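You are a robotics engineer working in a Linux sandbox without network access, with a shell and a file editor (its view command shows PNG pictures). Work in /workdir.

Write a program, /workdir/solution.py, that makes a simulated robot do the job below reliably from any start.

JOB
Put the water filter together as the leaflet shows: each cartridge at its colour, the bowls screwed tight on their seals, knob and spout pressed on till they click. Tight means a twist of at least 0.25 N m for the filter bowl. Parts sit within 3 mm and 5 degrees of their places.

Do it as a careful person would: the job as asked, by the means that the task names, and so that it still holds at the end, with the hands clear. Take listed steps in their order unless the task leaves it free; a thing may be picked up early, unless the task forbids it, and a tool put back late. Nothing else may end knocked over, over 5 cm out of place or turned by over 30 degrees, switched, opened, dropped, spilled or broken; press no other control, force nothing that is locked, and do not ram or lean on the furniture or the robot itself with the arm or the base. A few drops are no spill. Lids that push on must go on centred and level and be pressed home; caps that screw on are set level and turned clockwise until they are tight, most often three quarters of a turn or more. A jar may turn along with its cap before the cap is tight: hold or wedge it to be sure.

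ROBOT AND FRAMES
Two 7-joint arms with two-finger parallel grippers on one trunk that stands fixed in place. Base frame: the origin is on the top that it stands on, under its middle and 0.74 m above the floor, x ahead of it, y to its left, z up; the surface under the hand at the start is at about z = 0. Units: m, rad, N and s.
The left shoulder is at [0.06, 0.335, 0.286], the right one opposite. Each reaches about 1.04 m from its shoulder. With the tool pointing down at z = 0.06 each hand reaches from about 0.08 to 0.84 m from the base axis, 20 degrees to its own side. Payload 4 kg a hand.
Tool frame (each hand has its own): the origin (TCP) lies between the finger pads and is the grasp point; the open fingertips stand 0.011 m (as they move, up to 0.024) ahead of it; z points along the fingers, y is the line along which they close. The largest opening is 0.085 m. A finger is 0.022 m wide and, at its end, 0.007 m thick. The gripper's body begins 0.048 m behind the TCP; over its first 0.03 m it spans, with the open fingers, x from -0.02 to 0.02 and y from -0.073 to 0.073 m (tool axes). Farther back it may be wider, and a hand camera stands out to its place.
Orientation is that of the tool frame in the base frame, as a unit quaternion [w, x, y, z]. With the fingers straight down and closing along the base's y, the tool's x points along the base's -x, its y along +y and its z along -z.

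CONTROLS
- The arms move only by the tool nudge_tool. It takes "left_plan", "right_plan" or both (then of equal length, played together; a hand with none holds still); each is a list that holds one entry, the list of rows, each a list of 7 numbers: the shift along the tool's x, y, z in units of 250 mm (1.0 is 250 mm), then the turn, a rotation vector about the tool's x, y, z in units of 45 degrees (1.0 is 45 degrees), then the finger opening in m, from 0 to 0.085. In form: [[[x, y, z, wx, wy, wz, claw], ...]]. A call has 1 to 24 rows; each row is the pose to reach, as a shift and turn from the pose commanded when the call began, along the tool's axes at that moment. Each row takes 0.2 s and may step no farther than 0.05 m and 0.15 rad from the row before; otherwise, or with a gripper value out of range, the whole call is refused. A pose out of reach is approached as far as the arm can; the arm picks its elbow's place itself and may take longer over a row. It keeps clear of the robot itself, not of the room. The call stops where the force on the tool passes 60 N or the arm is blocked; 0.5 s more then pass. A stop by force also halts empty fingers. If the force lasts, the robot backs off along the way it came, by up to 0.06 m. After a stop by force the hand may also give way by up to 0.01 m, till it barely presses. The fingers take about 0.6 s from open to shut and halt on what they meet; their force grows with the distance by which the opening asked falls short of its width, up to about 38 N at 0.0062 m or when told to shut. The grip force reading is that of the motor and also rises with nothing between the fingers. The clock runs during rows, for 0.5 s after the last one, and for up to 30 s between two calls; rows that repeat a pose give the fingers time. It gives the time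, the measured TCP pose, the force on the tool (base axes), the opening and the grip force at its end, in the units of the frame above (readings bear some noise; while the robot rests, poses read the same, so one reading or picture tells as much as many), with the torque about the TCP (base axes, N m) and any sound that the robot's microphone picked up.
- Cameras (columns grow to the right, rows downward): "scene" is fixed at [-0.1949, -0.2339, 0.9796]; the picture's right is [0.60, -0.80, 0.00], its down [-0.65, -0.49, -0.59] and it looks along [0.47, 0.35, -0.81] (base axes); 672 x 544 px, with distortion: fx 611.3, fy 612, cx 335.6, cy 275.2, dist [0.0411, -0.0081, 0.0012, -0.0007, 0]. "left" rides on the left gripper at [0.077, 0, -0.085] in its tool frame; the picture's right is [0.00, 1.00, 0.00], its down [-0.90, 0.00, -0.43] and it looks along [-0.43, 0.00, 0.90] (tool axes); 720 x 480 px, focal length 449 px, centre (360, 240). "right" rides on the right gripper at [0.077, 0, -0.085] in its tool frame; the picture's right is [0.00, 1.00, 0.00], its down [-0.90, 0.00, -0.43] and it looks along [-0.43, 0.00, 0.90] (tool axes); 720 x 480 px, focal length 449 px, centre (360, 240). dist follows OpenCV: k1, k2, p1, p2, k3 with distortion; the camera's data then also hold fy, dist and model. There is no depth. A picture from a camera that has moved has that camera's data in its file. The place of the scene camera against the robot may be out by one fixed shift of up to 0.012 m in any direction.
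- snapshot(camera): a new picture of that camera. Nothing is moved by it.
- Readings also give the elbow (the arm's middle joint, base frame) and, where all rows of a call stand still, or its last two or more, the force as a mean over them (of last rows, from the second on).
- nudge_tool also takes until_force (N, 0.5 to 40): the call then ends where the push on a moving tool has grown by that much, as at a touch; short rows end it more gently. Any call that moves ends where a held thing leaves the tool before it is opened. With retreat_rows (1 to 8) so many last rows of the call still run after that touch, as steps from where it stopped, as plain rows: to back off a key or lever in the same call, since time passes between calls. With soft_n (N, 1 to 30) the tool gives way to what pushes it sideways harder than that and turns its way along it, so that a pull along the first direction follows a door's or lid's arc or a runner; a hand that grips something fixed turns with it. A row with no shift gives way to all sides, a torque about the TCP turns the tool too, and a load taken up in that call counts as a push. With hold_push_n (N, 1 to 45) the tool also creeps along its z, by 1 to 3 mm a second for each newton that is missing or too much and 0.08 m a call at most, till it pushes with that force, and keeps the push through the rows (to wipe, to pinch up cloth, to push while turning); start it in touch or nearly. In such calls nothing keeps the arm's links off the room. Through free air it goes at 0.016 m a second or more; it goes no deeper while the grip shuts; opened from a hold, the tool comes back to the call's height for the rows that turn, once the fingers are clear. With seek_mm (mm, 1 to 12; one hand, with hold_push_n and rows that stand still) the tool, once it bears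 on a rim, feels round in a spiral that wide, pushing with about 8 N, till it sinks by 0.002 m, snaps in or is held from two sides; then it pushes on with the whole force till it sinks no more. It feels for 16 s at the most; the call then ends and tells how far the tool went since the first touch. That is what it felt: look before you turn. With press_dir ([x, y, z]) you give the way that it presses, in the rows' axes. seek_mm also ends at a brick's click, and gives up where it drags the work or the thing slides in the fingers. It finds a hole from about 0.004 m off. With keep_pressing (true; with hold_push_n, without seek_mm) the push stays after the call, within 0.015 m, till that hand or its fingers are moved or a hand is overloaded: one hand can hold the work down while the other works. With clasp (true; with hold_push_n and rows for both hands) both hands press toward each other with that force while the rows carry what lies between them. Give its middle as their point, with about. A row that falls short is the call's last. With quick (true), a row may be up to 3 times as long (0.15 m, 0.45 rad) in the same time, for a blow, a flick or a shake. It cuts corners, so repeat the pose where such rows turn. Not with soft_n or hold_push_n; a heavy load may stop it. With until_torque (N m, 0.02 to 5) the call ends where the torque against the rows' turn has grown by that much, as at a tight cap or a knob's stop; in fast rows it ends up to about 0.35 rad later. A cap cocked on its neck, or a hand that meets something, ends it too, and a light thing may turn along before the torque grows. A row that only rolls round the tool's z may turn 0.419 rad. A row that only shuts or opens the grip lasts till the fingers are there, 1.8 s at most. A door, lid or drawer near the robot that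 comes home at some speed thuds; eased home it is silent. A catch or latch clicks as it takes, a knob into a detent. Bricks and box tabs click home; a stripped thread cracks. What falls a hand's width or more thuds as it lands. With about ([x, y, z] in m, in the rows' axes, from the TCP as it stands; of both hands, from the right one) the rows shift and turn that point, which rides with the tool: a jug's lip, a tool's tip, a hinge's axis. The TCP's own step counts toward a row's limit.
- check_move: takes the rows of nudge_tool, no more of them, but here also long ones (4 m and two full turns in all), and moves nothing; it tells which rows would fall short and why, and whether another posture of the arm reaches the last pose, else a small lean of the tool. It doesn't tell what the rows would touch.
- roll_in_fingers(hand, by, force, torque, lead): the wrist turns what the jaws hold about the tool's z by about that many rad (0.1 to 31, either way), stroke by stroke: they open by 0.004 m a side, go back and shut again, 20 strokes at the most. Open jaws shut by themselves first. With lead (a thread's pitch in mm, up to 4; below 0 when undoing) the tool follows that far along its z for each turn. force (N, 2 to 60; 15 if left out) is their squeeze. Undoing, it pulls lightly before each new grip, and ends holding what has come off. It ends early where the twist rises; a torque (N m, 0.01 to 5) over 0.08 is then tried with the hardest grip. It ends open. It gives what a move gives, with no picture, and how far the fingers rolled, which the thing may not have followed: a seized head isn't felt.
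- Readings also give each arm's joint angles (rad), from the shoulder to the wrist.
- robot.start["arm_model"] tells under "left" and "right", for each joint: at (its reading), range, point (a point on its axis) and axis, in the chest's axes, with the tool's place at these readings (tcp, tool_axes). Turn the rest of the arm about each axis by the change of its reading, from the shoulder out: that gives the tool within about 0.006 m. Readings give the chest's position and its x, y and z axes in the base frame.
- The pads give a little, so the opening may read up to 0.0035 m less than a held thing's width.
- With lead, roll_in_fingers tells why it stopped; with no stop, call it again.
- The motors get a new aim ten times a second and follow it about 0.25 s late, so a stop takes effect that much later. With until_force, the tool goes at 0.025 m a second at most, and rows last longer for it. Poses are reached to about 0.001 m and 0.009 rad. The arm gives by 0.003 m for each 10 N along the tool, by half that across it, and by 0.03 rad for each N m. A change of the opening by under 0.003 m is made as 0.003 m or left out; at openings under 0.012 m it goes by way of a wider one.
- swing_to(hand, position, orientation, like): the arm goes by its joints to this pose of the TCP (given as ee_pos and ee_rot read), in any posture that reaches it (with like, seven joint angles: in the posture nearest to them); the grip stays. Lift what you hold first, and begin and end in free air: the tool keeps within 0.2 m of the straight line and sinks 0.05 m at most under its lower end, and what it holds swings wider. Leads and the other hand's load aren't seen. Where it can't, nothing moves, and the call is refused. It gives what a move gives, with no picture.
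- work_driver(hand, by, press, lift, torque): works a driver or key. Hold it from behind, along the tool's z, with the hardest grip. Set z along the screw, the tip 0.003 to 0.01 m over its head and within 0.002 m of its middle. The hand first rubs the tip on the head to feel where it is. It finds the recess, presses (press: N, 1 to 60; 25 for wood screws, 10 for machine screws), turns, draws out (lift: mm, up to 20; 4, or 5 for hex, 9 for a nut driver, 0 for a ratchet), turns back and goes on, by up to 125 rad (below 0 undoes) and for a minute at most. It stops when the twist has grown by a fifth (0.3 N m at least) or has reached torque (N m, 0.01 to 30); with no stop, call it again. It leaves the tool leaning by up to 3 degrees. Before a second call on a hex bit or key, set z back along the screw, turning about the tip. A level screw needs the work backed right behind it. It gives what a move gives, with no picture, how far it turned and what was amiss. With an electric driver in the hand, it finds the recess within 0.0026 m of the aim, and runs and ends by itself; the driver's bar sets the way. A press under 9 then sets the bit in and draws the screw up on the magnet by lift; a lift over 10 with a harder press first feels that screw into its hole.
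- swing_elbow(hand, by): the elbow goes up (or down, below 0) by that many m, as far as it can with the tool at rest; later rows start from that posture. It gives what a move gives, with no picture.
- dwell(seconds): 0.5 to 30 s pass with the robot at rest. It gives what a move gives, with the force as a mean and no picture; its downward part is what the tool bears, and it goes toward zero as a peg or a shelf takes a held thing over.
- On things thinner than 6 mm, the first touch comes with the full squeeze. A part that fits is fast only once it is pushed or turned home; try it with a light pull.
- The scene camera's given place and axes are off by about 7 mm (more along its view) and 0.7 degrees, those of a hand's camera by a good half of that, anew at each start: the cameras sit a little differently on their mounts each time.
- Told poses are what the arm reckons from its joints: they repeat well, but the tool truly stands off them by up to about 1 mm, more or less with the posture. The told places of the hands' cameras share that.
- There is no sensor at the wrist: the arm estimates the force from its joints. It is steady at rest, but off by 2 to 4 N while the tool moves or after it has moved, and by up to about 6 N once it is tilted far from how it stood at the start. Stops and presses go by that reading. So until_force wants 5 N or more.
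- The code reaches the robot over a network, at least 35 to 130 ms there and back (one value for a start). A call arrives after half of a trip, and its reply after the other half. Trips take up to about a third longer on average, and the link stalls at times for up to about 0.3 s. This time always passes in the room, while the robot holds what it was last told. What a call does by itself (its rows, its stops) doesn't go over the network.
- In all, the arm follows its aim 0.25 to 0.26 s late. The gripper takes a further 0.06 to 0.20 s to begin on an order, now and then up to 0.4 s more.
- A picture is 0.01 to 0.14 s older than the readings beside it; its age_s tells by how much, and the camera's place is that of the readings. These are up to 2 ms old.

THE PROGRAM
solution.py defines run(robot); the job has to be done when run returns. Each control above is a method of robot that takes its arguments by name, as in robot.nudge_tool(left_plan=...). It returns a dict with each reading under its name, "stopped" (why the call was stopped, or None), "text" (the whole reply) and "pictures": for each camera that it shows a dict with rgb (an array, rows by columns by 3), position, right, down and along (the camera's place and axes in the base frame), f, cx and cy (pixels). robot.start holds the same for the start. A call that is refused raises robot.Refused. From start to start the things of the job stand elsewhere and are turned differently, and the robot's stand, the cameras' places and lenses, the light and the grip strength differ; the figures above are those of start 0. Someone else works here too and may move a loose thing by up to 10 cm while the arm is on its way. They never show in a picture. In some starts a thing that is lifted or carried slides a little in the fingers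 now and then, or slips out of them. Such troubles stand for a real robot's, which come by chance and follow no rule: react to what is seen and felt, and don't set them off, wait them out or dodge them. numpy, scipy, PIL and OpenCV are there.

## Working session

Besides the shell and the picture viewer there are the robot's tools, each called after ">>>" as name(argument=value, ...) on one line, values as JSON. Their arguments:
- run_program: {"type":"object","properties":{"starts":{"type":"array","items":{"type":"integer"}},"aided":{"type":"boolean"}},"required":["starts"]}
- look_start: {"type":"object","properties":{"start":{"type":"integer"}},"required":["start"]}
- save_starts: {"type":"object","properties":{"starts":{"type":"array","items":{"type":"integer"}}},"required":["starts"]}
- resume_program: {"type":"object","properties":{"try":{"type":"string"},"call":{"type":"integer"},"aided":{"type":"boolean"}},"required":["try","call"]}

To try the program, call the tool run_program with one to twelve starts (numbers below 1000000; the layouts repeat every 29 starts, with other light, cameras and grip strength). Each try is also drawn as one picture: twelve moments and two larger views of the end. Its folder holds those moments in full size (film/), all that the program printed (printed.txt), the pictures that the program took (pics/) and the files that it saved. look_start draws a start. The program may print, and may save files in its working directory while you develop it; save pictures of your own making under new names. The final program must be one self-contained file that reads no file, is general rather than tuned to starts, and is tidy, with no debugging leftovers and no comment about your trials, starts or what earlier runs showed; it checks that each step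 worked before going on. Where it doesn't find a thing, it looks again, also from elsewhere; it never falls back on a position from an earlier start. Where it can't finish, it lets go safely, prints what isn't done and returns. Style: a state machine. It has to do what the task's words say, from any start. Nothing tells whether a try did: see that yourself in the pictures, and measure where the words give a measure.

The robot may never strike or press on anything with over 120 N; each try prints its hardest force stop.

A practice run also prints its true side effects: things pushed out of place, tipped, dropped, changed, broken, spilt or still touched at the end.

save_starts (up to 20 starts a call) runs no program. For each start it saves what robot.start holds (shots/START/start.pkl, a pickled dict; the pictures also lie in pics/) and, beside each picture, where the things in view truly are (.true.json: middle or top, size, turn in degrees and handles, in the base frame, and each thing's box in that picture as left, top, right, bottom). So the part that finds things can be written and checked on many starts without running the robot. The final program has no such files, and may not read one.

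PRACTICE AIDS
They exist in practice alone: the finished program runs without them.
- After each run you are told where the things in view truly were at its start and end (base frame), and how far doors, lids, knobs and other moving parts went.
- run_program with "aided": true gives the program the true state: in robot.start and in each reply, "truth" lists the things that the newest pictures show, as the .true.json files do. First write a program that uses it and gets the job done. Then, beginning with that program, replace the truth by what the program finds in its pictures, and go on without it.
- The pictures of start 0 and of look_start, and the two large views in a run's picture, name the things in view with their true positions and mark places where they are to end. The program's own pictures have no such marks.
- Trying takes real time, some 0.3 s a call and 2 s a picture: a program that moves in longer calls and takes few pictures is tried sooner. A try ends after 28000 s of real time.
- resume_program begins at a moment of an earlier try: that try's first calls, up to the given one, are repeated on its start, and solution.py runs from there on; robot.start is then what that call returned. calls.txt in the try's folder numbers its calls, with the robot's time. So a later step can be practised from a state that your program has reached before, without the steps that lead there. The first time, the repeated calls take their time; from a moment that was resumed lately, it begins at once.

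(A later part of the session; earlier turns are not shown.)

```bash
cd /workdir; cat src/45_finding* src/50_scene*
```

```text
# ---------------------------------------------------------------- finding things

FLAT_PLAY = [0.01, 0.01, 0.0005, 0.0, 0.0, 0.05]


def pooled(views, layer, outlines, frames, gap, solids=()):
    """The contrast of outlines over all views, and how many whole outlines' worth of them is in sight."""
    match, shown = np.sum([contrast(view, view.clear(solids), layer, outlines, frames, gap) for view in views], axis=0)
    return match / np.maximum(shown, 1e-6), shown


def find_head(views):
    """The head is a white body with a green neck; its other circles tell which way round it lies."""
    found = []
    for view in views:
        green = (view.layers["green"] * view.clear() > 0.5).astype(np.uint8)
        _, _, stats, centres = cv2.connectedComponentsWithStats(green)
        spots = view.at_height(centres[1:][stats[1:, cv2.CC_STAT_AREA] > 100], 0.042) * [1, 1, 0]
        if not len(spots):
            continue
        frames = (pose(spots[:, None, None], spin(np.arange(90)[:, None] * np.pi / 45)) @ pose(-np.array(NECKS))).reshape(-1, 4, 4)
        match, shown = contrast(view, view.clear(), "grey", HEAD_BODY, frames, 0.014)
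        for frame in frames[np.argsort(-match)[:8]][np.sort(-match)[:8] < -0.5]:
            frame, share = fit([view], HEAD_STAGES, frame, FLAT_PLAY)
            found.append((share * contrast(view, view.clear(), "grey", HEAD_BODY, frame[None], 0.014)[0][0], frame))
    merit, head = max(found, key=lambda item: item[0], default=(0.0, None))
    return head if merit > 0.5 else None


def neck_colours(views, head):
    """The neck that shows each cartridge's colour, or None where the pictures don't tell."""
    green, light = np.zeros((2, len(NECKS)))
    ring = 0.009 * axis(spin(np.arange(8) * np.pi / 4), 0) + 0.042 * UP
    for view in views:
        pixels = view.project(carry(head, np.array(NECKS)[:, None] + ring))
        if sample(view.clear(), pixels).min() > 0.99:
            green += sample(view.layers["green"], pixels).mean(axis=1)
            light += sample(view.light, pixels).mean(axis=1)
    if green.max() < 0.3:
        return None
    black, white = sorted(set(range(len(NECKS))) - {green.argmax()}, key=lambda i: light[i])
    return {"white": NECKS[white], "green": NECKS[green.argmax()], "black": NECKS[black]}


def find_leaflet(views, head):
    """The leaflet stands behind the head and faces it."""
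    x, y, yaw = np.meshgrid(np.arange(-0.16, 0.25, 0.015), np.arange(0.14, 0.36, 0.012), np.arange(-0.5, 0.51, 0.06))
    frames = head @ pose(np.column_stack([x.ravel(), y.ravel(), 0 * x.ravel()]), spin(yaw.ravel()))
    match, shown = pooled(views, "grey", LEAFLET_EDGES, frames, 0.012, head_solids(head)[:1])
    best = np.argmax(match * shown / (shown + 0.3))
    stages = [(LEAFLET_EDGES, "grey", reach) for reach in (0.02, 0.01)]
    return fit(views, stages, frames[best], FLAT_PLAY)[0] if match[best] > 0.5 and shown[best] > 0.3 else None


def fit_board(views, board, solids=(), reach=0.004):
    stages = [(BOARD_EDGES, "bright", wide) for wide in (reach, reach / 2) if wide > 0.004]
    stages += [(BOARD_EDGES, None, close) for close in (0.004, 0.002, 0.0015)]
    return fit(views, stages, board, [reach, reach / 2, 0.0, 0.0, 0.0, 5 * reach], solids)


def hangs(view, board, height):
    """Whether a view shows the board lifted by that much at its holder, and not flat."""
    lifted = board @ pose(BOARD_END, lean(-height / norm(HOLDER - BOARD_END))) @ pose(-BOARD_END)
    return fit_board([view], lifted)[1] > max(fit_board([view], board)[1] + 0.15, 0.55)


def find_board(views, seals):
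    """The board lies under the row of seals, and its edges tell at which end the holder is."""
    found = []
    for first, second in itertools.permutations([origin(seal) * [1, 1, 0] for seal in seals], 2):
        for a, b in itertools.combinations(BOSSES, 2):
            if abs(norm(second - first) - norm(b - a)) < 0.006:
                board = pose(first, spin(heading(second - first))) @ pose(-a)
                held = sum(min(norm(origin(inverse(board) @ seal)[:2] - boss[:2]) for boss in BOSSES) < 0.006 for seal in seals)
                found.append((held + fit_board(views, board)[1], board))
    return max(found, key=lambda item: item[0], default=(0.0, None))[1]


def guesses(view, kind, floors, solids):
    """Rough poses in which a part would explain what the view shows, the likeliest first."""
    clear = view.clear(solids)
    scale = view.focal / view.camera[2, 3]
    mask = (view.layers[kind.layer] > 0.5).astype(np.uint8)
    wide = cv2.distanceTransform(mask, cv2.DIST_L2, 3) > 0.05 * scale
    mask[(cv2.distanceTransform(1 - wide.astype(np.uint8), cv2.DIST_L2, 3) < 0.055 * scale) | (clear == 0)] = 0
    nearness = cv2.distanceTransform(1 - mask, cv2.DIST_L2, 3) / scale
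    step = max(round(kind.gap * scale), 2)
    seeds = step * np.argwhere(nearness[::step, ::step] < (kind.radius if kind is SEAL else 0.002))[:, ::-1]
    covered = np.where(clear > 0, ramp(nearness, 0.004, 0.0), 0.6).astype(np.float32)
    frames = []
    for rest in (raised(rest, floor) for floor in floors for rest in kind.rests):
        shifts = view.at_height(seeds, carry(rest, kind.middle)[2]) * [1, 1, 0]
        cover = sample(covered, view.project(carry(rest, kind.core) + shifts[:, None])).mean(axis=1)
        frames.append(shifted(rest, shifts[cover > 0.55]))
    frames = np.concatenate(frames)
    frames = frames[::len(frames) // 12000 + 1]
    if len(frames):
        match, shown = contrast(view, clear, kind.layer, kind.rough, frames, 1.25 * kind.gap)
        merit = match / np.maximum(shown, 0.7)
        while merit.max() > 0.3:
            best = frames[merit.argmax()]
            near = norm(carry(frames, kind.middle) - carry(best, kind.middle)) < max(kind.radius, 0.025)
            merit[near & (np.abs(slant(frames) - slant(best)) < 1.0)] = 0.0
            yield best


def fit_about(views, stages, frame, pivot, play, solids=()):
    """Fits a part whose play is given along and about the axes of another frame, the pivot."""
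    to_part = inverse(pivot) @ frame

    def placed(outline):
        def seen(eyes):
            points, outward, stretch = outline(carry(inverse(to_part), eyes))
            return carry(to_part, points), outward @ to_part[:3, :3].T, stretch @ to_part[:3, :3].T
        return seen

    stages = [([placed(outline) for outline in outlines], layer, reach) for outlines, layer, reach in stages]
    pivot, share = fit(views, stages, pivot, play, solids)
    return pivot @ to_part, share


def refit(views, kind, frame, reach, solids=(), resting=False):
    """Fits a part near a pose. One that is resting can only shift and turn on what bears it."""
    play = [reach, reach, 0.0, 0.0, 0.0, 0.2] if resting else [reach] * 3 + [20 * reach] * 3
    return fit_about(views, kind.stages(reach), frame, pose(carry(frame, kind.middle)), play, solids)


def sits(view, kind, home, solids):
    """Whether a view shows the part at its place on the head."""
    if kind is SEAL:
        frame, share = refit([view], kind, home, 0.003, solids)
    else:
        stages = [(kind.details, None, reach) for reach in (0.003, 0.002, 0.001)]
        frame, share = fit([view], stages, home, [0.002, 0.002, 0.0003, 0.02, 0.02, 0.1 * (kind is SPOUT)], solids)
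    distance, angle = apart(frame, home)
    return share > 0.5 and distance < 0.0045 and (angle if kind is SPOUT else slant(frame)) < 0.1


def fit_in_hand(views, tool, kind, frame):
    """Where a held part truly is; it may have slid along the pads or turned between them."""
    play = [0.003, 0.002, 0.003, 0.2, 0.15, 0.1] if kind is SEAL else [0.003, 0.0004, 0.003, 0.008, 0.06, 0.008]
    best, merit = frame, 0.35
    for slide, reach, doubt in ((0.0, 0.0015, 0.0), (0.0, 0.007, 0.05), (0.008, 0.007, 0.1), (0.016, 0.007, 0.1)):
        held, share = fit_about(views, kind.stages(reach), raised(frame, -slide), raised(tool, -slide), play)
        if share - doubt > merit:
            best, merit = held, share - doubt
    return best


def in_sight(view, kind, frame, solids):
    return contrast(view, view.clear(solids), kind.layer, kind.outline, frame[None], kind.gap)[1][0]


def likeness(views, kind, frame, solids):
    """How much of a part's outline at that pose has its colour inside and not outside, from 0 to 1."""
    match, shown = np.hstack([contrast(view, view.clear(solids), kind.layer, kind.outline, frame[None], kind.gap)
                              for view in views])
    return float(match.sum() / max(shown.sum(), 1e-6) * min(shown.max() / 0.75, 1.0))


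def right_shade(views, kind, frame, solids):
    """One if a white or black cartridge's side looks as it should, nil if not, and between if no view shows it."""
    if kind not in (CARTRIDGES["white"], CARTRIDGES["black"]):
        return 1.0
    around = axis(spin(np.arange(16) * np.pi / 8), 0)
    points, values = carry(frame, kind.core[1:4, None] + kind.radius * around), []
    for view in views:
        pixels = view.project(points)
        facing = np.sum(around @ frame[:3, :3].T * unit(origin(view.camera) - points), axis=-1) > 0.15
        values += list(sample(view.light, pixels)[facing & (sample(view.clear(solids), pixels) > 0.99)])
    return float((np.median(values) > -0.45) == (kind is CARTRIDGES["white"])) if values else 0.65


def turned_over(kind, frame):
    return frame @ pose(kind.length * UP, np.diag([1.0, -1.0, -1.0]))


def hollowness(views, frame):
    """Above nil if the end of a knob at that frame shows a dark hole, below if it is plain, nil if it is hidden."""
    around, votes = KNOB.radius * axis(spin(np.arange(16) * np.pi / 8), 0), []
    for view in views:
        inner, outer = (view.project(carry(frame, share * around)) for share in (0.12, 0.75))
        if sample(view.clear(), outer).min() > 0.99 and axis(frame) @ unit(origin(frame) - origin(view.camera)) > 0.25:
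            votes.append(np.median(sample(view.light, outer)) - np.median(sample(view.light, inner)) - 0.2)
    return float(np.clip(np.mean(votes), -0.2, 0.2)) if votes else 0.0


def appraise(views, kind, frame, solids, resting=True):
    """Fits a part near a pose; returns how well edges and colour bear it out, from 0 to 1, and its frame.

    A grey part stands out by its colour only against the table.
    """
    views = [view for view in views if in_sight(view, kind, frame, solids) > 0.3]
    if not views:
        return 0.0, frame
    frame, merit = refit(views, kind, frame, 0.007, solids, resting and kind is not SEAL)
    if kind.layer != "grey" or kind.lowest(frame) < BOARD_TOP:
        merit += (likeness(views, kind, frame, solids) - merit) * (0.45 if kind in (BOWL, SPOUT) else 0.6)
    if kind is KNOB:
        merit += 0.25 * (hollowness(views, frame) - hollowness(views, turned_over(kind, frame)))
    return merit * right_shade(views, kind, frame, solids), frame


def candidates(views, kind, starts, solids):
    """The appraisals of a part at rough poses, either way round where its ends differ, the best first."""
    found, tried = [], []
    for start in starts:
        middle = carry(start, kind.middle)
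        if all(norm(middle - carry(other, kind.middle)) > 0.004 or abs(axis(start) @ axis(other)) < 0.98 for other in tried):
            ends = [start, turned_over(kind, start)] if kind in (BOWL, KNOB) else [start]
            found += [appraise(views, kind, end, solids) for end in ends]
            tried += [start, found[-1][1]]
    return sorted(found, key=lambda item: -item[0])


def rough_poses(views, kind, solids):
    floors = (0.0, SHOULDER, DECK) if kind is SEAL else (0.0,)
    return [guess for view in views for guess in itertools.islice(guesses(view, kind, floors, solids), 8)]


def measure(views, kind, frame, solids):
    """The merit and the pose of a part near a frame, and whether the views leave no doubt which way round it is."""
    near = [guess for guess in rough_poses(views, kind, solids)
            if norm(carry(guess, kind.middle) - carry(frame, kind.middle)) < 0.02 + kind.length / 4]
    found = candidates(views, kind, [frame] + near, solids)
    merit, frame = found[0]
    sure = kind not in (BOWL, KNOB) or all(rival < merit - 0.04 for rival, other in found if axis(other) @ axis(frame) < 0.8)
    leaning = appraise(views, kind, frame, solids, resting=False)
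    return (*(leaning if leaning[0] > merit + 0.12 else found[0]), sure)
# ---------------------------------------------------------------- what is known of the table

SURE, LIKELY = 0.6, 0.43


class Part:
    """One part: where it is (None while it is lost), whether it sits on the head, and how often it has given trouble."""

    def __init__(self, kind):
        self.kind, self.frame, self.seated, self.troubles = kind, None, False, 0

    @property
    def middle(self):
        return carry(self.frame, self.kind.middle)


class Scene:
    """The things on the table. Hints are places at which a lost part may be, with their merit and its kind."""

    def __init__(self, rig):
        self.rig, self.hints = rig, []
        self.head = self.leaflet = self.board = None
        self.parts = [Part(kind) for kind in [SEAL] * 3 + list(CARTRIDGES.values()) + [BOWL] * 3 + [KNOB, SPOUT]]
        self.spout = self.parts[-1]

    def lose(self, part, place=None):
        self.hints.append((1.0, part.kind, part.middle if place is None else place))
        part.frame, part.seated = None, False

    def lost(self):
        return [part for part in self.parts if part.frame is None]

    def wall(self):
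        """Whatever may stand behind the leaflet."""
        shoulders = carry(inverse(self.head), [arm.chain.shoulder for arm in self.rig.arms.values()])
        back = max(carry(inverse(self.head), origin(self.leaflet))[1] + 0.12, shoulders[:, 1].max() + 0.1)
        return Block(self.head, [-1.0, back, 0.0], [1.0, back + 0.5, 1.2])

    def solids(self, without=None):
        """All that the arms have to keep clear of."""
        if self.leaflet is None:
            return [Block(pose(), [0.1, -1.0, 0.0], [1.2, 1.0, 0.28])]
        solids = [TABLE, self.wall()] + head_solids(self.head) + leaflet_solids(self.leaflet)
        solids += [] if self.board is None else board_solids(self.board)
        for part in self.parts:
            if part is not without and part.frame is not None:
                solids += part.kind.solids(part.frame)
            elif part is not without:
                solids.append(Block(pose(), [-0.1, -1.0, 0.0], [1.2, 1.0, 0.06 + part.kind.length]))
        return solids

    def clutter(self, part, on_head=False):
        """What could hide a part in a picture, or pass for it."""
        on_head = on_head or part.kind is SEAL or part.frame is not None and self.over_head(part.middle)
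        others = [other for other in self.parts if other is not part and other.frame is not None and other.kind is not SEAL]
        return (leaflet_solids(self.leaflet) + ([] if on_head else head_solids(self.head))
                + [solid for other in others for solid in other.kind.solids(other.frame)])

    def over_head(self, point):
        return head_solids(self.head)[0].distance(point * [1, 1, 0]) < 0.005

    def on_boss(self, seal):
        """Whether a seal lies flat round one of the board's bosses."""
        return slant(seal) < 0.14 and min(norm(carry(inverse(self.board), origin(seal)) - boss - SHOULDER * UP)
                                          for boss in BOSSES) < 0.005

    def in_holder(self, spout):
        return slant(spout) < 0.14 and norm(origin(inverse(self.board @ IN_HOLDER) @ spout)) < 0.01

    def borne(self, seal):
        """A seal's frame, lifted out of whatever it lies on."""
        frames, balls = raised(seal, np.arange(0.0, 0.005, 0.0005)), SEAL.balls()
        gaps = clearance(carry(frames, balls[:, :3]), balls[:, 3], [TABLE] + board_solids(self.board) + head_solids(self.head))
        return frames[np.argmax(gaps > -0.0012)]

    def update(self, views):
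        """Forgets the loose parts that are gone from their places in the views, and takes in those that show."""
        for part in self.parts:
            if part.frame is not None and not part.seated:
                self.follow(part, views)
        for kind in dict.fromkeys(part.kind for part in self.lost()):
            if kind is SPOUT and self.board is None:
                self.take_in_board(views)
            else:
                self.take_in(kind, views)

    def follow(self, part, views):
        kind, clutter = part.kind, self.clutter(part)
        views = [view for view in views if in_sight(view, kind, part.frame, clutter) > 0.8]
        upright_spout = kind is SPOUT and slant(part.frame) < 0.14
        if views and not upright_spout and (before := likeness(views, kind, part.frame, clutter)) < 0.7:
            merit, frame = appraise(views, kind, part.frame, clutter)
            if merit < LIKELY:
                self.lose(part)
            elif likeness(views, kind, frame, clutter) > before + 0.15:
                part.frame = frame

    def take_in(self, kind, views):
        clutter, cells = self.clutter(Part(kind), on_head=kind.layer != "grey"), self.cells()
        starts = rough_poses(views, kind, clutter)
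        if kind is SPOUT:
            starts += [self.board @ IN_HOLDER, *(self.head @ pose(SOCKET + HANDLING[SPOUT].home * UP) @ SPINS[::2])]
        for merit, frame in candidates(views, kind, starts, clutter):
            middle = carry(frame, kind.middle)
            waiting = [part for part in self.lost() if part.kind is kind]
            taken = any(part.frame is not None and part.kind.layer == kind.layer
                        and norm(part.middle - middle) < max(kind.radius, part.kind.radius) + 0.012 for part in self.parts)
            if waiting and not taken and merit > LIKELY and norm((cells - middle)[:, :2]).min() < 0.05:
                if merit > SURE:
                    waiting[0].frame = frame
                else:
                    self.hints.append((merit, kind, middle))

    def take_in_board(self, views):
        """The spout first stands in its holder on the board, under the seals."""
        self.board = find_board(views, [part.frame for part in self.parts if part.kind is SEAL and part.frame is not None])
        if self.board is not None:
            self.spout.frame = self.board @ IN_HOLDER

    def follow_board(self, views):
        """The light board is easily shifted, and the spout goes with it."""
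        clutter = self.clutter(Part(BOWL))
        board, share = fit_board(views, self.board, clutter)
        if share < 0.6:
            board, share = fit_board(views, self.board, clutter, reach=0.016)
        if share > 0.55:
            if self.in_holder(self.spout.frame):
                self.spout.frame = board @ IN_HOLDER
            self.board = board

    def cells(self):
        """Places all over the table at which a part could be."""
        x, y = np.meshgrid(np.arange(-0.48, 0.67, 0.06), np.arange(-0.48, 0.4, 0.06))
        cells = carry(self.head, np.column_stack([x.ravel(), y.ravel(), np.full(x.size, 0.03)]))
        reach = np.min([norm(cells - arm.chain.shoulder) for arm in self.rig.arms.values()], axis=0)
        return cells[(reach < 0.98) & (cells[:, 0] > -0.06) & (self.wall().distance(cells) > 0)]

    def free_spots(self, part, near, count):
        """Bare places on the table, round the head and near a point, where a part can be put down."""
        x, y = np.meshgrid(np.arange(-0.3, 0.46, 0.04), np.arange(-0.24, 0.13, 0.04))
        spots = carry(self.head, np.column_stack([x.ravel(), y.ravel(), 0 * x.ravel()]))
        solids = self.solids(part)[1:] + MAST + [arm.chain.pedestal() for arm in self.rig.arms.values()]
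        needed = 0.03 + part.kind.length / 2
        gap = clearance(spots[:, None] + 0.02 * UP, 0.0, solids, care=needed + 0.03)
        chosen = []
        for i in np.argsort(0.1 * (norm(spots - origin(self.head)) + norm(spots - near)) - gap):
            if gap[i] > needed and spots[i, 0] > 0.15 and all(norm(spots[i] - spot) > 0.1 for spot in chosen):
                chosen.append(spots[i])
        return chosen[:count]
```

```bash
cd /workdir; cat src/55_plans*; sed -n 1,250p src/60_job.py
```

```text
# ---------------------------------------------------------------- how the parts are handled

def hold(point, tilt, back=0.0, yaw=0.0, cant=0.0):
    """A tool pose in a part's frame: it points at a point, tilted (degrees) about the line along which it closes."""
    axes = lean(math.radians(cant)) @ spin(math.radians(yaw)) @ lean(math.radians(tilt)) @ DOWNWARD
    return pose(point, axes) @ pose([0.0, 0.0, -back])


def axial_holds(*rows):
    """Holds on a part's axis, from rows of height, tilt, setback and cost; the camera goes to either side."""
    return [(hold(height * UP, sign * tilt, back), cost + 0.2 * (sign > 0 and tilt > 20))
            for height, tilt, back, cost in rows for sign in ((1, -1) if tilt % 180 else (1,))]


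class Handling:
    """How a kind of part is held and set onto the head.

    The fingers come in at opening and read width on the part. The part's end first meets the head at height entry
    and comes to rest in the pose seat, or at most slack higher; once it is fast, it stands at height home.
    """

    def __init__(self, holds, opening, width, entry, seat, home, slack, margin=0.002):
        self.holds, self.costs = np.array([item[0] for item in holds]), np.array([item[1] for item in holds])
        self.opening, self.width, self.entry, self.seat, self.home = opening, width, entry, seat, home
        self.slack, self.margin = slack, margin


CARTRIDGE_HANDLING = Handling(
    axial_holds((0.09, 0, 0, 0), (0.088, 15, 0, 0.2), (0.085, 30, 0, 0.5), (0.082, 45, 0, 0.9), (0.074, 40, 0.009, 1.3),
                (0.074, 50, 0.009, 1.2), (0.086, 50, 0.009, 1.4), (0.08, 62, 0.009, 1.6), (0.07, 90, 0.008, 2.0)),
    0.05, 0.034, 0.06, pose(DECK * UP), DECK, 0.011)
HANDLING = {
    SEAL: Handling(
        [(hold([SEAL.WALL, 0.0, 0.0025], tilt, 0.022 + 0.0002 * abs(tilt), yaw, cant), abs(tilt) / 8 + abs(cant) / 30)
         for tilt in (0, -12, 12, -24, 24) for yaw in (-90, 90) for cant in (0, -7, 7)],
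        0.017, 0.006, 0.06, pose(0.0477 * UP, lean(-0.1)), DECK + 0.0005, 0.005, margin=-0.0005),
    **{kind: CARTRIDGE_HANDLING for kind in CARTRIDGES.values()},
    BOWL: Handling(
        axial_holds((0.089, 0, 0, 0), (0.089, 15, 0, 0.2), (0.087, 30, 0, 0.4), (0.083, 40, 0, 0.7), (0.072, 50, 0, 0.6),
                    (0.085, 50, 0, 0.7), (0.085, 62, 0, 1.1), (0.085, 75, 0, 1.6), (0.06, 90, 0, 2.0),
                    (0.03, 130, 0, 2.0), (0.018, 180, 0, 2.0)),
        0.072, 0.055, DECK + 0.104, pose(0.0485 * UP), 0.0395, 0.012),
    KNOB: Handling(
        axial_holds((0.0125, 0, 0.0145, 0), (0.0145, 15, 0.0145, 0.4), (0.016, 30, 0.016, 0.8), (0.014, 50, 0.018, 1.5),
                    (0.0125, 90, 0.014, 2.0), (0.011, 130, 0.018, 2.0), (0.0125, 180, 0.0145, 2.0)),
        0.042, 0.027, 0.053, pose(0.043 * UP), 0.042, 0.005, margin=0.0015),
    SPOUT: Handling(
        [(hold([0.008, 0.0, 0.128], tilt, 0.0, yaw), abs(tilt) / 25 + yaw / 120) for tilt in (0, -15, 15, -30, 30)
         for yaw in (0, 180)]
        + [(hold(height * UP, sign * tilt, back, yaw), cost) for sign in (-1, 1) for yaw in (-90, 90)
           for height, tilt, back, cost in ((0.036, 50, 0.0235, 3.0), (0.036, 65, 0.021, 3.3), (0.085, 90, 0.02, 3.5))],
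        0.028, 0.008, 0.056, pose(0.0368 * UP), 0.0355, 0.009, margin=0.0005),
}
SPINS = pose(axes=spin(np.arange(24) * np.pi / 12))
APPROACH = np.array([0.0, 0.02, 0.04, 0.06])
GOOSENECK = pose(axes=spin(-np.pi / 2))


def alike(kind, frame):
    """All the frames that describe a part at this pose equally well."""
    if kind is SPOUT:
        return frame[None]
    if kind is SEAL and slant(frame) > 0.14:
        return frame @ pose(axes=spin(heading(frame[2, :2]) + np.array([-0.2, 0.0, 0.2])))
    frames = [frame, turned_over(kind, frame)] if kind in CARTRIDGES.values() else [frame]
    return np.concatenate([item @ pose(axes=spin(heading(item[2, :2]))) @ SPINS for item in frames])


def backed(tools, distances):
    """Tool poses drawn back along their own z; a list of distances adds an axis."""
    steps = pose(np.multiply.outer(-np.asarray(distances), UP))
    return (tools[..., None, :, :] if np.ndim(distances) else tools) @ steps


class Move:
    """A way to bring a part from one frame to another: the arm, its hold, and how high the part goes over each."""

    def __init__(self, arm, grasp, source, lift, target, drop):
        self.arm, self.grasp, self.source, self.lift, self.target, self.drop = arm, grasp, source, lift, target, drop


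def centred(grasp, planned):
    """A measured hold, less what the closing fingers take out: they bring the part midway and square between them."""
    off = inverse(planned) @ grasp
    return planned @ pose(origin(off) * [1, 0, 1], lean(turn_vector(off[:3, :3])[1]))


def held_balls(kind, grasp):
    balls = kind.balls()
    return np.column_stack([carry(inverse(grasp), balls[:, :3]), balls[:, 3]])


def stations(arm, kind, frames, height, solids, holds=None):
    """The cost and the posture of each hold (rows) on a part at each frame (columns), with room to come and go."""
    handling = HANDLING[kind]
    tools = frames @ (handling.holds if holds is None else holds)[:, None]
    poses = np.concatenate([backed(tools, APPROACH), raised(tools[:, :, None], np.array([0.5, 1.0]) * height)], axis=2)
    shut = arm.hand_gap(tools, [TABLE], handling.width, NO_LOAD) > handling.margin
    cost, postures = np.full(shut.shape, np.inf), np.zeros(shut.shape + (7,))
    cost[shut], postures[shut] = arm.strain(poses[shut], solids, handling.opening, margin=handling.margin)
    return cost, postures


def moves(arms, kind, frame, targets, drop, solids, dearest=np.inf):
    """Yields the moves that bring a part from its frame to one of the targets, the easiest first."""
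    handling, sources, lift, options = HANDLING[kind], alike(kind, frame), 0.05, []
    for arm in arms:
        picks, pick_postures = stations(arm, kind, sources, lift, solids)
        usable = np.flatnonzero(np.isfinite(picks).any(axis=1) & (handling.costs < dearest))
        if not len(usable):
            continue
        sets, set_postures = stations(arm, kind, targets, drop, solids, handling.holds[usable])
        for row, h in enumerate(usable):
            way = np.abs(pick_postures[h][:, None] - set_postures[row]) @ [2, 1, 1, 1, 1, 1, 0.7]
            cost = handling.costs[h] + picks[h][:, None] + sets[row] + 0.12 * way + 0.4 * arm.parked
            for i, j in zip(*np.unravel_index(np.argsort(cost, axis=None)[:2], cost.shape)):
                if np.isfinite(cost[i, j]):
                    options.append((cost[i, j], Move(arm, handling.holds[h], sources[i], lift, targets[j], drop)))
    for _, move in sorted(options, key=lambda option: option[0]):
        yield move


def prying(seal, board):
    """Tool paths that grip a seal across its boss and rock it up and sideways until one side stands free."""
    stages = [(0.0, 0, 0.0), (0.001, 6, 0.0013), (0.002, 12, 0.0022), (0.005, 15, 0.0022), (0.008, 18, 0.0022),
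              (0.011, 20, 0.0015)]
    rocking = np.array([pose([shift, 0.0, rise], lean(math.radians(angle))) for shift, angle, rise in stages])
    choices = list(itertools.product((-1, 1), np.arange(-6, 6) * np.pi / 12, (-90, 90), (0, -12, 12, -24, 24)))
    paths = [pose(carry(seal, SEAL.middle), board[:3, :3] @ spin(side * np.pi / 2 + skew))
             @ rocking @ hold(np.zeros(3), tilt, 0.0155, yaw) for side, skew, yaw, tilt in choices]
    return np.array(paths), np.array([1.5 * abs(skew) + abs(tilt) / 10 for _, skew, _, tilt in choices])


def drawing(spout, height):
    """Frames through which the spout leaves its holder.

    It is set upright and then leans as the light board would if it came along, so that the stem can't wedge.
    """
    upright = pose(carry(spout, 0.01 * UP) - 0.01 * UP, spin(heading(axis(spout, 0))))
    rises = np.linspace(0.0, height, 7)
    return upright @ pose(np.outer(rises, UP), lean(-rises / norm(HOLDER - BOARD_END)))


def camera_over(eye, target):
    """The tool's pose for a picture from eye toward target, with the robot's forward direction up in it."""
    sight = unit(np.subtract(target, eye))
    right = unit(np.cross(sight, [1.0, 0.0, 0.0]))
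    return pose(eye, np.column_stack([right, np.cross(sight, right), sight])) @ inverse(CAMERA_MOUNT)


def viewpoints(target, distance):
    """Camera poses that show a point a little above the picture's middle, with their slants and distances."""
    slants, bearings, rolls, spans = (grid.ravel() for grid in np.meshgrid(
        [0.1, 0.35, 0.6, 0.85], np.arange(10) * np.pi / 5, np.arange(8) * np.pi / 4, [distance, 1.35 * distance]))
    sights = spin(bearings) @ lean(slants) @ DOWNWARD @ spin(rolls)
    return pose(target - spans[:, None] * sights[..., 2], sights @ turn([-0.15, 0.0, 0.0])), slants, spans

# ---------------------------------------------------------------- the job

SURVEY = [((0.36, 0.33, 0.62), (0.3, 0.36, 0.0)), ((0.36, 0.08, 0.58), (0.3, 0.0, 0.0)),
          ((0.5, 0.2, 0.62), (0.62, 0.12, 0.0)), ((0.45, 0.3, 0.6), (0.6, 0.45, 0.0))]
FAR_LOOKS = [(0.04, 0.36, 0.1), (0.06, 0.36, 0.35)]
NEAR_LOOKS = [(0.15, 0.15, 0.35), (0.15, 0.15, 0.35), (0.0, 0.17, 0.35), (-0.05, 0.17, 0.6)]
TIGHT = 0.55
MOST_TRIES = 12


class Step:
    """One line of the leaflet: a kind of part and its place on the head."""

    def __init__(self, name, kind, place):
        self.name, self.kind, self.place = name, kind, place
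        self.part, self.done, self.tries, self.clicks = None, False, 0, 0


class Job:
    """A state machine: each state is a method that returns the next one. A setback leads to recover."""

    def __init__(self, robot):
        self.rig = Rig(robot)
        self.arms = list(self.rig.arms.values())
        self.scene = Scene(self.rig)
        self.views, self.head_views, self.heads, self.steps, self.unseen = [], {}, {}, [], None
        self.rough = list(self.arms)
        self.step = self.move = None
        self.setbacks = 0

    def run(self):
        state = self.survey
        while state:
            try:
                state = state()
            except Setback as setback:
                print(f"Setback in {state.__name__}: {setback}.")
                self.setbacks += 1
                if self.step:
                    self.step.part.troubles += 1
                if isinstance(setback, Slip):
                    self.scene.lose(self.step.part, origin(self.move.arm.tool) * [1, 1, 0])
                state = self.recover if self.setbacks < 60 else self.finish

    # ------------------------------------------------------------ getting about

    def park(self, arm):
        """Puts an arm up and out of the other's way."""
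        solids, outward = self.scene.solids(), np.sign(arm.chain.shoulder[1])
        for bearing, reach, height in ((1.4, 0.32, 0.48), (0.7, 0.32, 0.52), (0.0, 0.3, 0.6), (-0.3, 0.3, 0.6)):
            rest = pose(arm.chain.shoulder * [1, 1, 0], spin(outward * bearing)) @ pose([reach, 0, height], spin(np.pi) @ DOWNWARD)
            if not arm.parked and arm.hand_gap(rest, solids) > 0.02:
                arm.parked = arm.travel(rest, solids)
        if not arm.parked:
            raise Setback(f"the {arm.name} arm finds no way to a resting place")

    def go(self, arm, goal, without=None):
        self.park(arm.other)
        if not arm.travel(goal, self.scene.solids(without)):
            raise Setback(f"the {arm.name} hand has no clear way")

    def look(self, arms, target, distance, slant_wanted, earlier=(), variety=0.0):
        """A picture of a point by the first arm that can take one, from another side than the earlier ones.

        What the other hand holds is seen from its side, along the line on which the fingers close.
        """
        solids, holders = self.scene.solids(), [arm for arm in self.arms if len(arm.load)]
        cameras, slants, spans = viewpoints(target, distance)
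        wish = 2 * np.abs(slants - slant_wanted) + 2 * (spans / distance - 1)
        sights = unit(origin(cameras) - target)
        if earlier:
            aside = [np.arccos(np.clip(sights @ unit(origin(view.camera) - target), -1, 1)) for view in earlier]
            turned = [apart(cameras, view.camera)[1] for view in earlier]
            wish += 4 * ramp(np.min(aside, axis=0), 0.5, 0.0) + variety * ramp(np.min(turned, axis=0), 1.2, 0.0)
        for holder in holders:
            solids = solids + holder.chain.solids(holder.joints)
            wish += 5 * (1 - np.abs(sights @ axis(holder.tool, 1)))
        hiding = [solid for solid in solids + MAST if solid.distance(target) > 0.012 and solid.bound < 0.5]
        lines = target + sights[:, None] * np.linspace(0.04, distance, 8)[:, None]
        wish += 4 * ramp(clearance(lines, 0.0, hiding), 0.03, 0.0)
        tools = cameras @ inverse(CAMERA_MOUNT)
        for arm in arms:
            strain, postures = arm.strain(tools[:, None], solids, FULL_OPENING, margin=0.02 + 0.02 * len(holders))
            cost = wish + strain + 0.2 * np.abs(postures - arm.joints).sum(axis=1)
            for i in np.argsort(cost)[:min(6, np.isfinite(cost).sum())]:
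                if not holders:
                    self.park(arm.other)
                arm.opening = FULL_OPENING
                if arm.travel(tools[i], solids):
                    return arm.snapshot()
        raise Setback("no camera can be brought to see the place")

    def handiest(self, *points):
        """The arms, the one that reaches the points more easily first."""
        return sorted(self.arms, key=lambda arm: 0.06 * arm.parked + max(
            abs(norm((point - arm.chain.shoulder)[:2]) - 0.36) for point in points))

    def withdraw(self, arm, height):
        """Lifts a hand straight up, or else back along its fingers."""
        if arm.tool[2, 3] < height:
            solids, rise = self.scene.solids(self.step and self.step.part), height - arm.tool[2, 3]
            for goal in (raised(arm.tool, rise), backed(arm.tool, min(rise, 0.08))):
                path = between(arm.tool, goal, np.linspace(0.0, 1.0, 6))
                gaps = arm.hand_gap(path, solids)
                if gaps.min() > min(gaps[0], 0.004) - 0.002 and arm.passable(path):
                    arm.slide(goal)
                    return

    def spot(self, arm, height=0.0):
        """The present step's place on the head, as this arm measures it."""
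        return self.heads[arm] @ pose(self.step.place + height * UP)

    # ------------------------------------------------------------ states that take stock

    def survey(self):
        """Pictures from high up, until they show the head and the leaflet."""
        scene, arms = self.scene, sorted(self.arms, key=lambda arm: -abs(arm.tool[1, 3]))
        scene.head = scene.leaflet = None
        for number, stop in enumerate(SURVEY):
            for arm in arms:
                side = [1, np.sign(arm.chain.shoulder[1]), 1]
                if number:
                    arm.other.travel(camera_over(*(np.array(SURVEY[0]) * side * [1, -1, 1])), scene.solids())
                if arm.travel(camera_over(*(np.array(stop) * side)), scene.solids()):
                    self.views.append(arm.snapshot())
                if number and (head := find_head(self.views)) is not None:
                    scene.head, scene.leaflet = head, find_leaflet(self.views, head)
                    if scene.leaflet is not None:
                        return self.take_stock
        raise Setback("the head and the leaflet were not both found")

    def calibrate(self, arm, stops):
        """A hand looks at the head from several sides, which tells where the head is and how the camera sits."""
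        views = self.head_views.setdefault(arm, [])
        for x, distance, tilt in stops:
            try:
                views.append(self.look([arm], carry(self.scene.head, [x, 0.0, 0.05]), distance, tilt, views, 3.0))
            except Setback as setback:
                print(f"The {arm.name} hand leaves out a look at the head: {setback}.")
        if len(views) < 2:
            raise Setback(f"the {arm.name} camera can't be brought to see the head")
        head = self.heads.get(arm, fit(views[:1], HEAD_STAGES, self.scene.head, FLAT_PLAY)[0])
        for _ in range(2):
            head, share = fit(views, HEAD_STAGES, pose(origin(head) * [1, 1, 0], head[:3, :3]),
                              [0.01, 0.01, 0.0002, 0.0, 0.0, 0.03], calibrate=True)
        if share < 0.65:
            views.clear()
            raise Setback(f"the {arm.name} camera's pictures of the head don't agree")
        self.heads[arm] = self.scene.head = head
        return views

    def take_stock(self):
        """Reads the necks' colours, lists the steps, and notes the parts that the pictures so far show."""
        for arm in self.handiest(origin(self.scene.head)):
            self.views += self.calibrate(arm, FAR_LOOKS)
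        colours = neck_colours(self.views, self.scene.head)
        if colours is None:
            raise Setback("the necks' colours can't be told")
        necks = sorted(colours, key=lambda colour: -norm(carry(self.scene.head, colours[colour])))
        self.steps = [Step(f"{kind.name} at the {colour} neck", kind, colours[colour])
                      for kinds in ([SEAL] * 3, [CARTRIDGES[colour] for colour in necks], [BOWL] * 3)
                      for kind, colour in zip(kinds, necks)]
        self.steps += [Step("knob", KNOB, STEM), Step("spout", SPOUT, SOCKET)]
        self.scene.update(self.views)
        self.unseen = self.scene.cells()
        for view in self.views:
            self.unseen = self.unseen[~view.shows(self.unseen, 0.06)]
        return self.search

    def search(self):
        """Looks for the parts that aren't known: from two sides where there is a hint of one, else all over the table."""
        scene = self.scene
        last = max(scene.hints, key=lambda hint: hint[0], default=(0.0, None, origin(scene.head)))[2]
        for tilt in (0.15, 0.5, 0.3):
            unseen, self.unseen, visited = scene.cells() if self.unseen is None else self.unseen, None, []
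            while scene.lost() and len(unseen):
                hints = [(merit, place) for merit, kind, place in scene.hints if any(part.kind is kind for part in scene.lost())
                         and all(norm(place - other) > 0.05 for other in visited)]
                if hints:
                    target, looks = max(hints, key=lambda hint: hint[0])[1], [(0.32, tilt), (0.32, 0.6)]
                    visited.append(target)
                else:
                    company = (norm(unseen[:, None] - unseen) < 0.15).sum(axis=1)
                    target, looks = unseen[np.argmax(company - 45 * norm(unseen - last))], [(0.4, tilt)]
                unseen, views = unseen[norm(unseen - target) > 0.08], []
                with contextlib.suppress(Setback):
                    for distance, slant_wanted in looks:
                        views.append(self.look(self.handiest(target), target, distance, slant_wanted, views))
                        unseen = unseen[~views[-1].shows(unseen, 0.06)]
                if views:
                    scene.update(views)
        return self.finish if scene.lost() else self.choose

    def look_closer(self):
        """Once all that stands on the table is known, a hand can go near the head and measure finely."""
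        arm = min(self.rough, key=lambda arm: arm.parked)
        self.calibrate(arm, NEAR_LOOKS)
        self.rough.remove(arm)
        return self.choose

    def choose(self):
        """Takes up the first step that is not done, with the nearest loose part of its kind."""
        if self.scene.lost():
            return self.search
        self.scene.hints.clear()
        if self.rough:
            return self.look_closer
        step = next((step for step in self.steps if not step.done), None)
        if step is None or step.tries >= MOST_TRIES:
            return self.finish
        self.step, self.rig.whim = step, min(0.5 * max(step.tries - 1, 0), 2.0)
        step.tries += 1
        if step.part and step.part.seated:
            return self.check
        place = carry(self.scene.head, step.place)
        step.part = min((part for part in self.scene.parts if part.kind is step.kind and not part.seated),
                        key=lambda part: norm(part.middle - place) + 0.3 * part.troubles - 0.7 * (part is step.part))
        return self.examine

    def examine(self):
        """Measures the part from two sides, or from more while the pictures leave a doubt."""
        scene, part, kind = self.scene, self.step.part, self.step.kind
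        arms, views, place = self.handiest(part.middle, carry(scene.head, self.step.place)), [], part.middle
        for tilt in (0.2, 0.6, 0.7, 0.45):
            views.append(self.look(arms, part.middle, 0.24 + kind.length / 2, tilt, views))
            scene.update(views[-1:])
            if scene.lost() or norm(part.middle - place) > 0.025:
                return self.choose
            if len(views) > 1:
                if kind in (SEAL, SPOUT):
                    scene.follow_board(views)
                merit, frame, sure = measure(views, kind, part.frame, scene.clutter(part))
                part.frame = scene.borne(frame) if kind is SEAL else frame
                if sure and merit > SURE:
                    break
        if merit < LIKELY:
            scene.lose(part)
            raise Setback(f"the pictures of the {kind.name} don't agree")
        return self.loosen if kind is SEAL and scene.on_boss(part.frame) else self.plan

    # ------------------------------------------------------------ states that move a part

    def approach(self, arm, frame, grasp, opening, deeper=0.0):
        """Brings the open fingers round a part, after a last look at it; returns its frame."""
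        part, kind = self.step.part, self.step.kind
        arm.opening = opening
        self.go(arm, backed(frame @ grasp, APPROACH[-1]))
        view, clutter = arm.snapshot(), self.scene.clutter(part)
        if in_sight(view, kind, frame, clutter) > 0.35:
            seen, share = refit([view], kind, frame, 0.004, clutter, resting=True)
```

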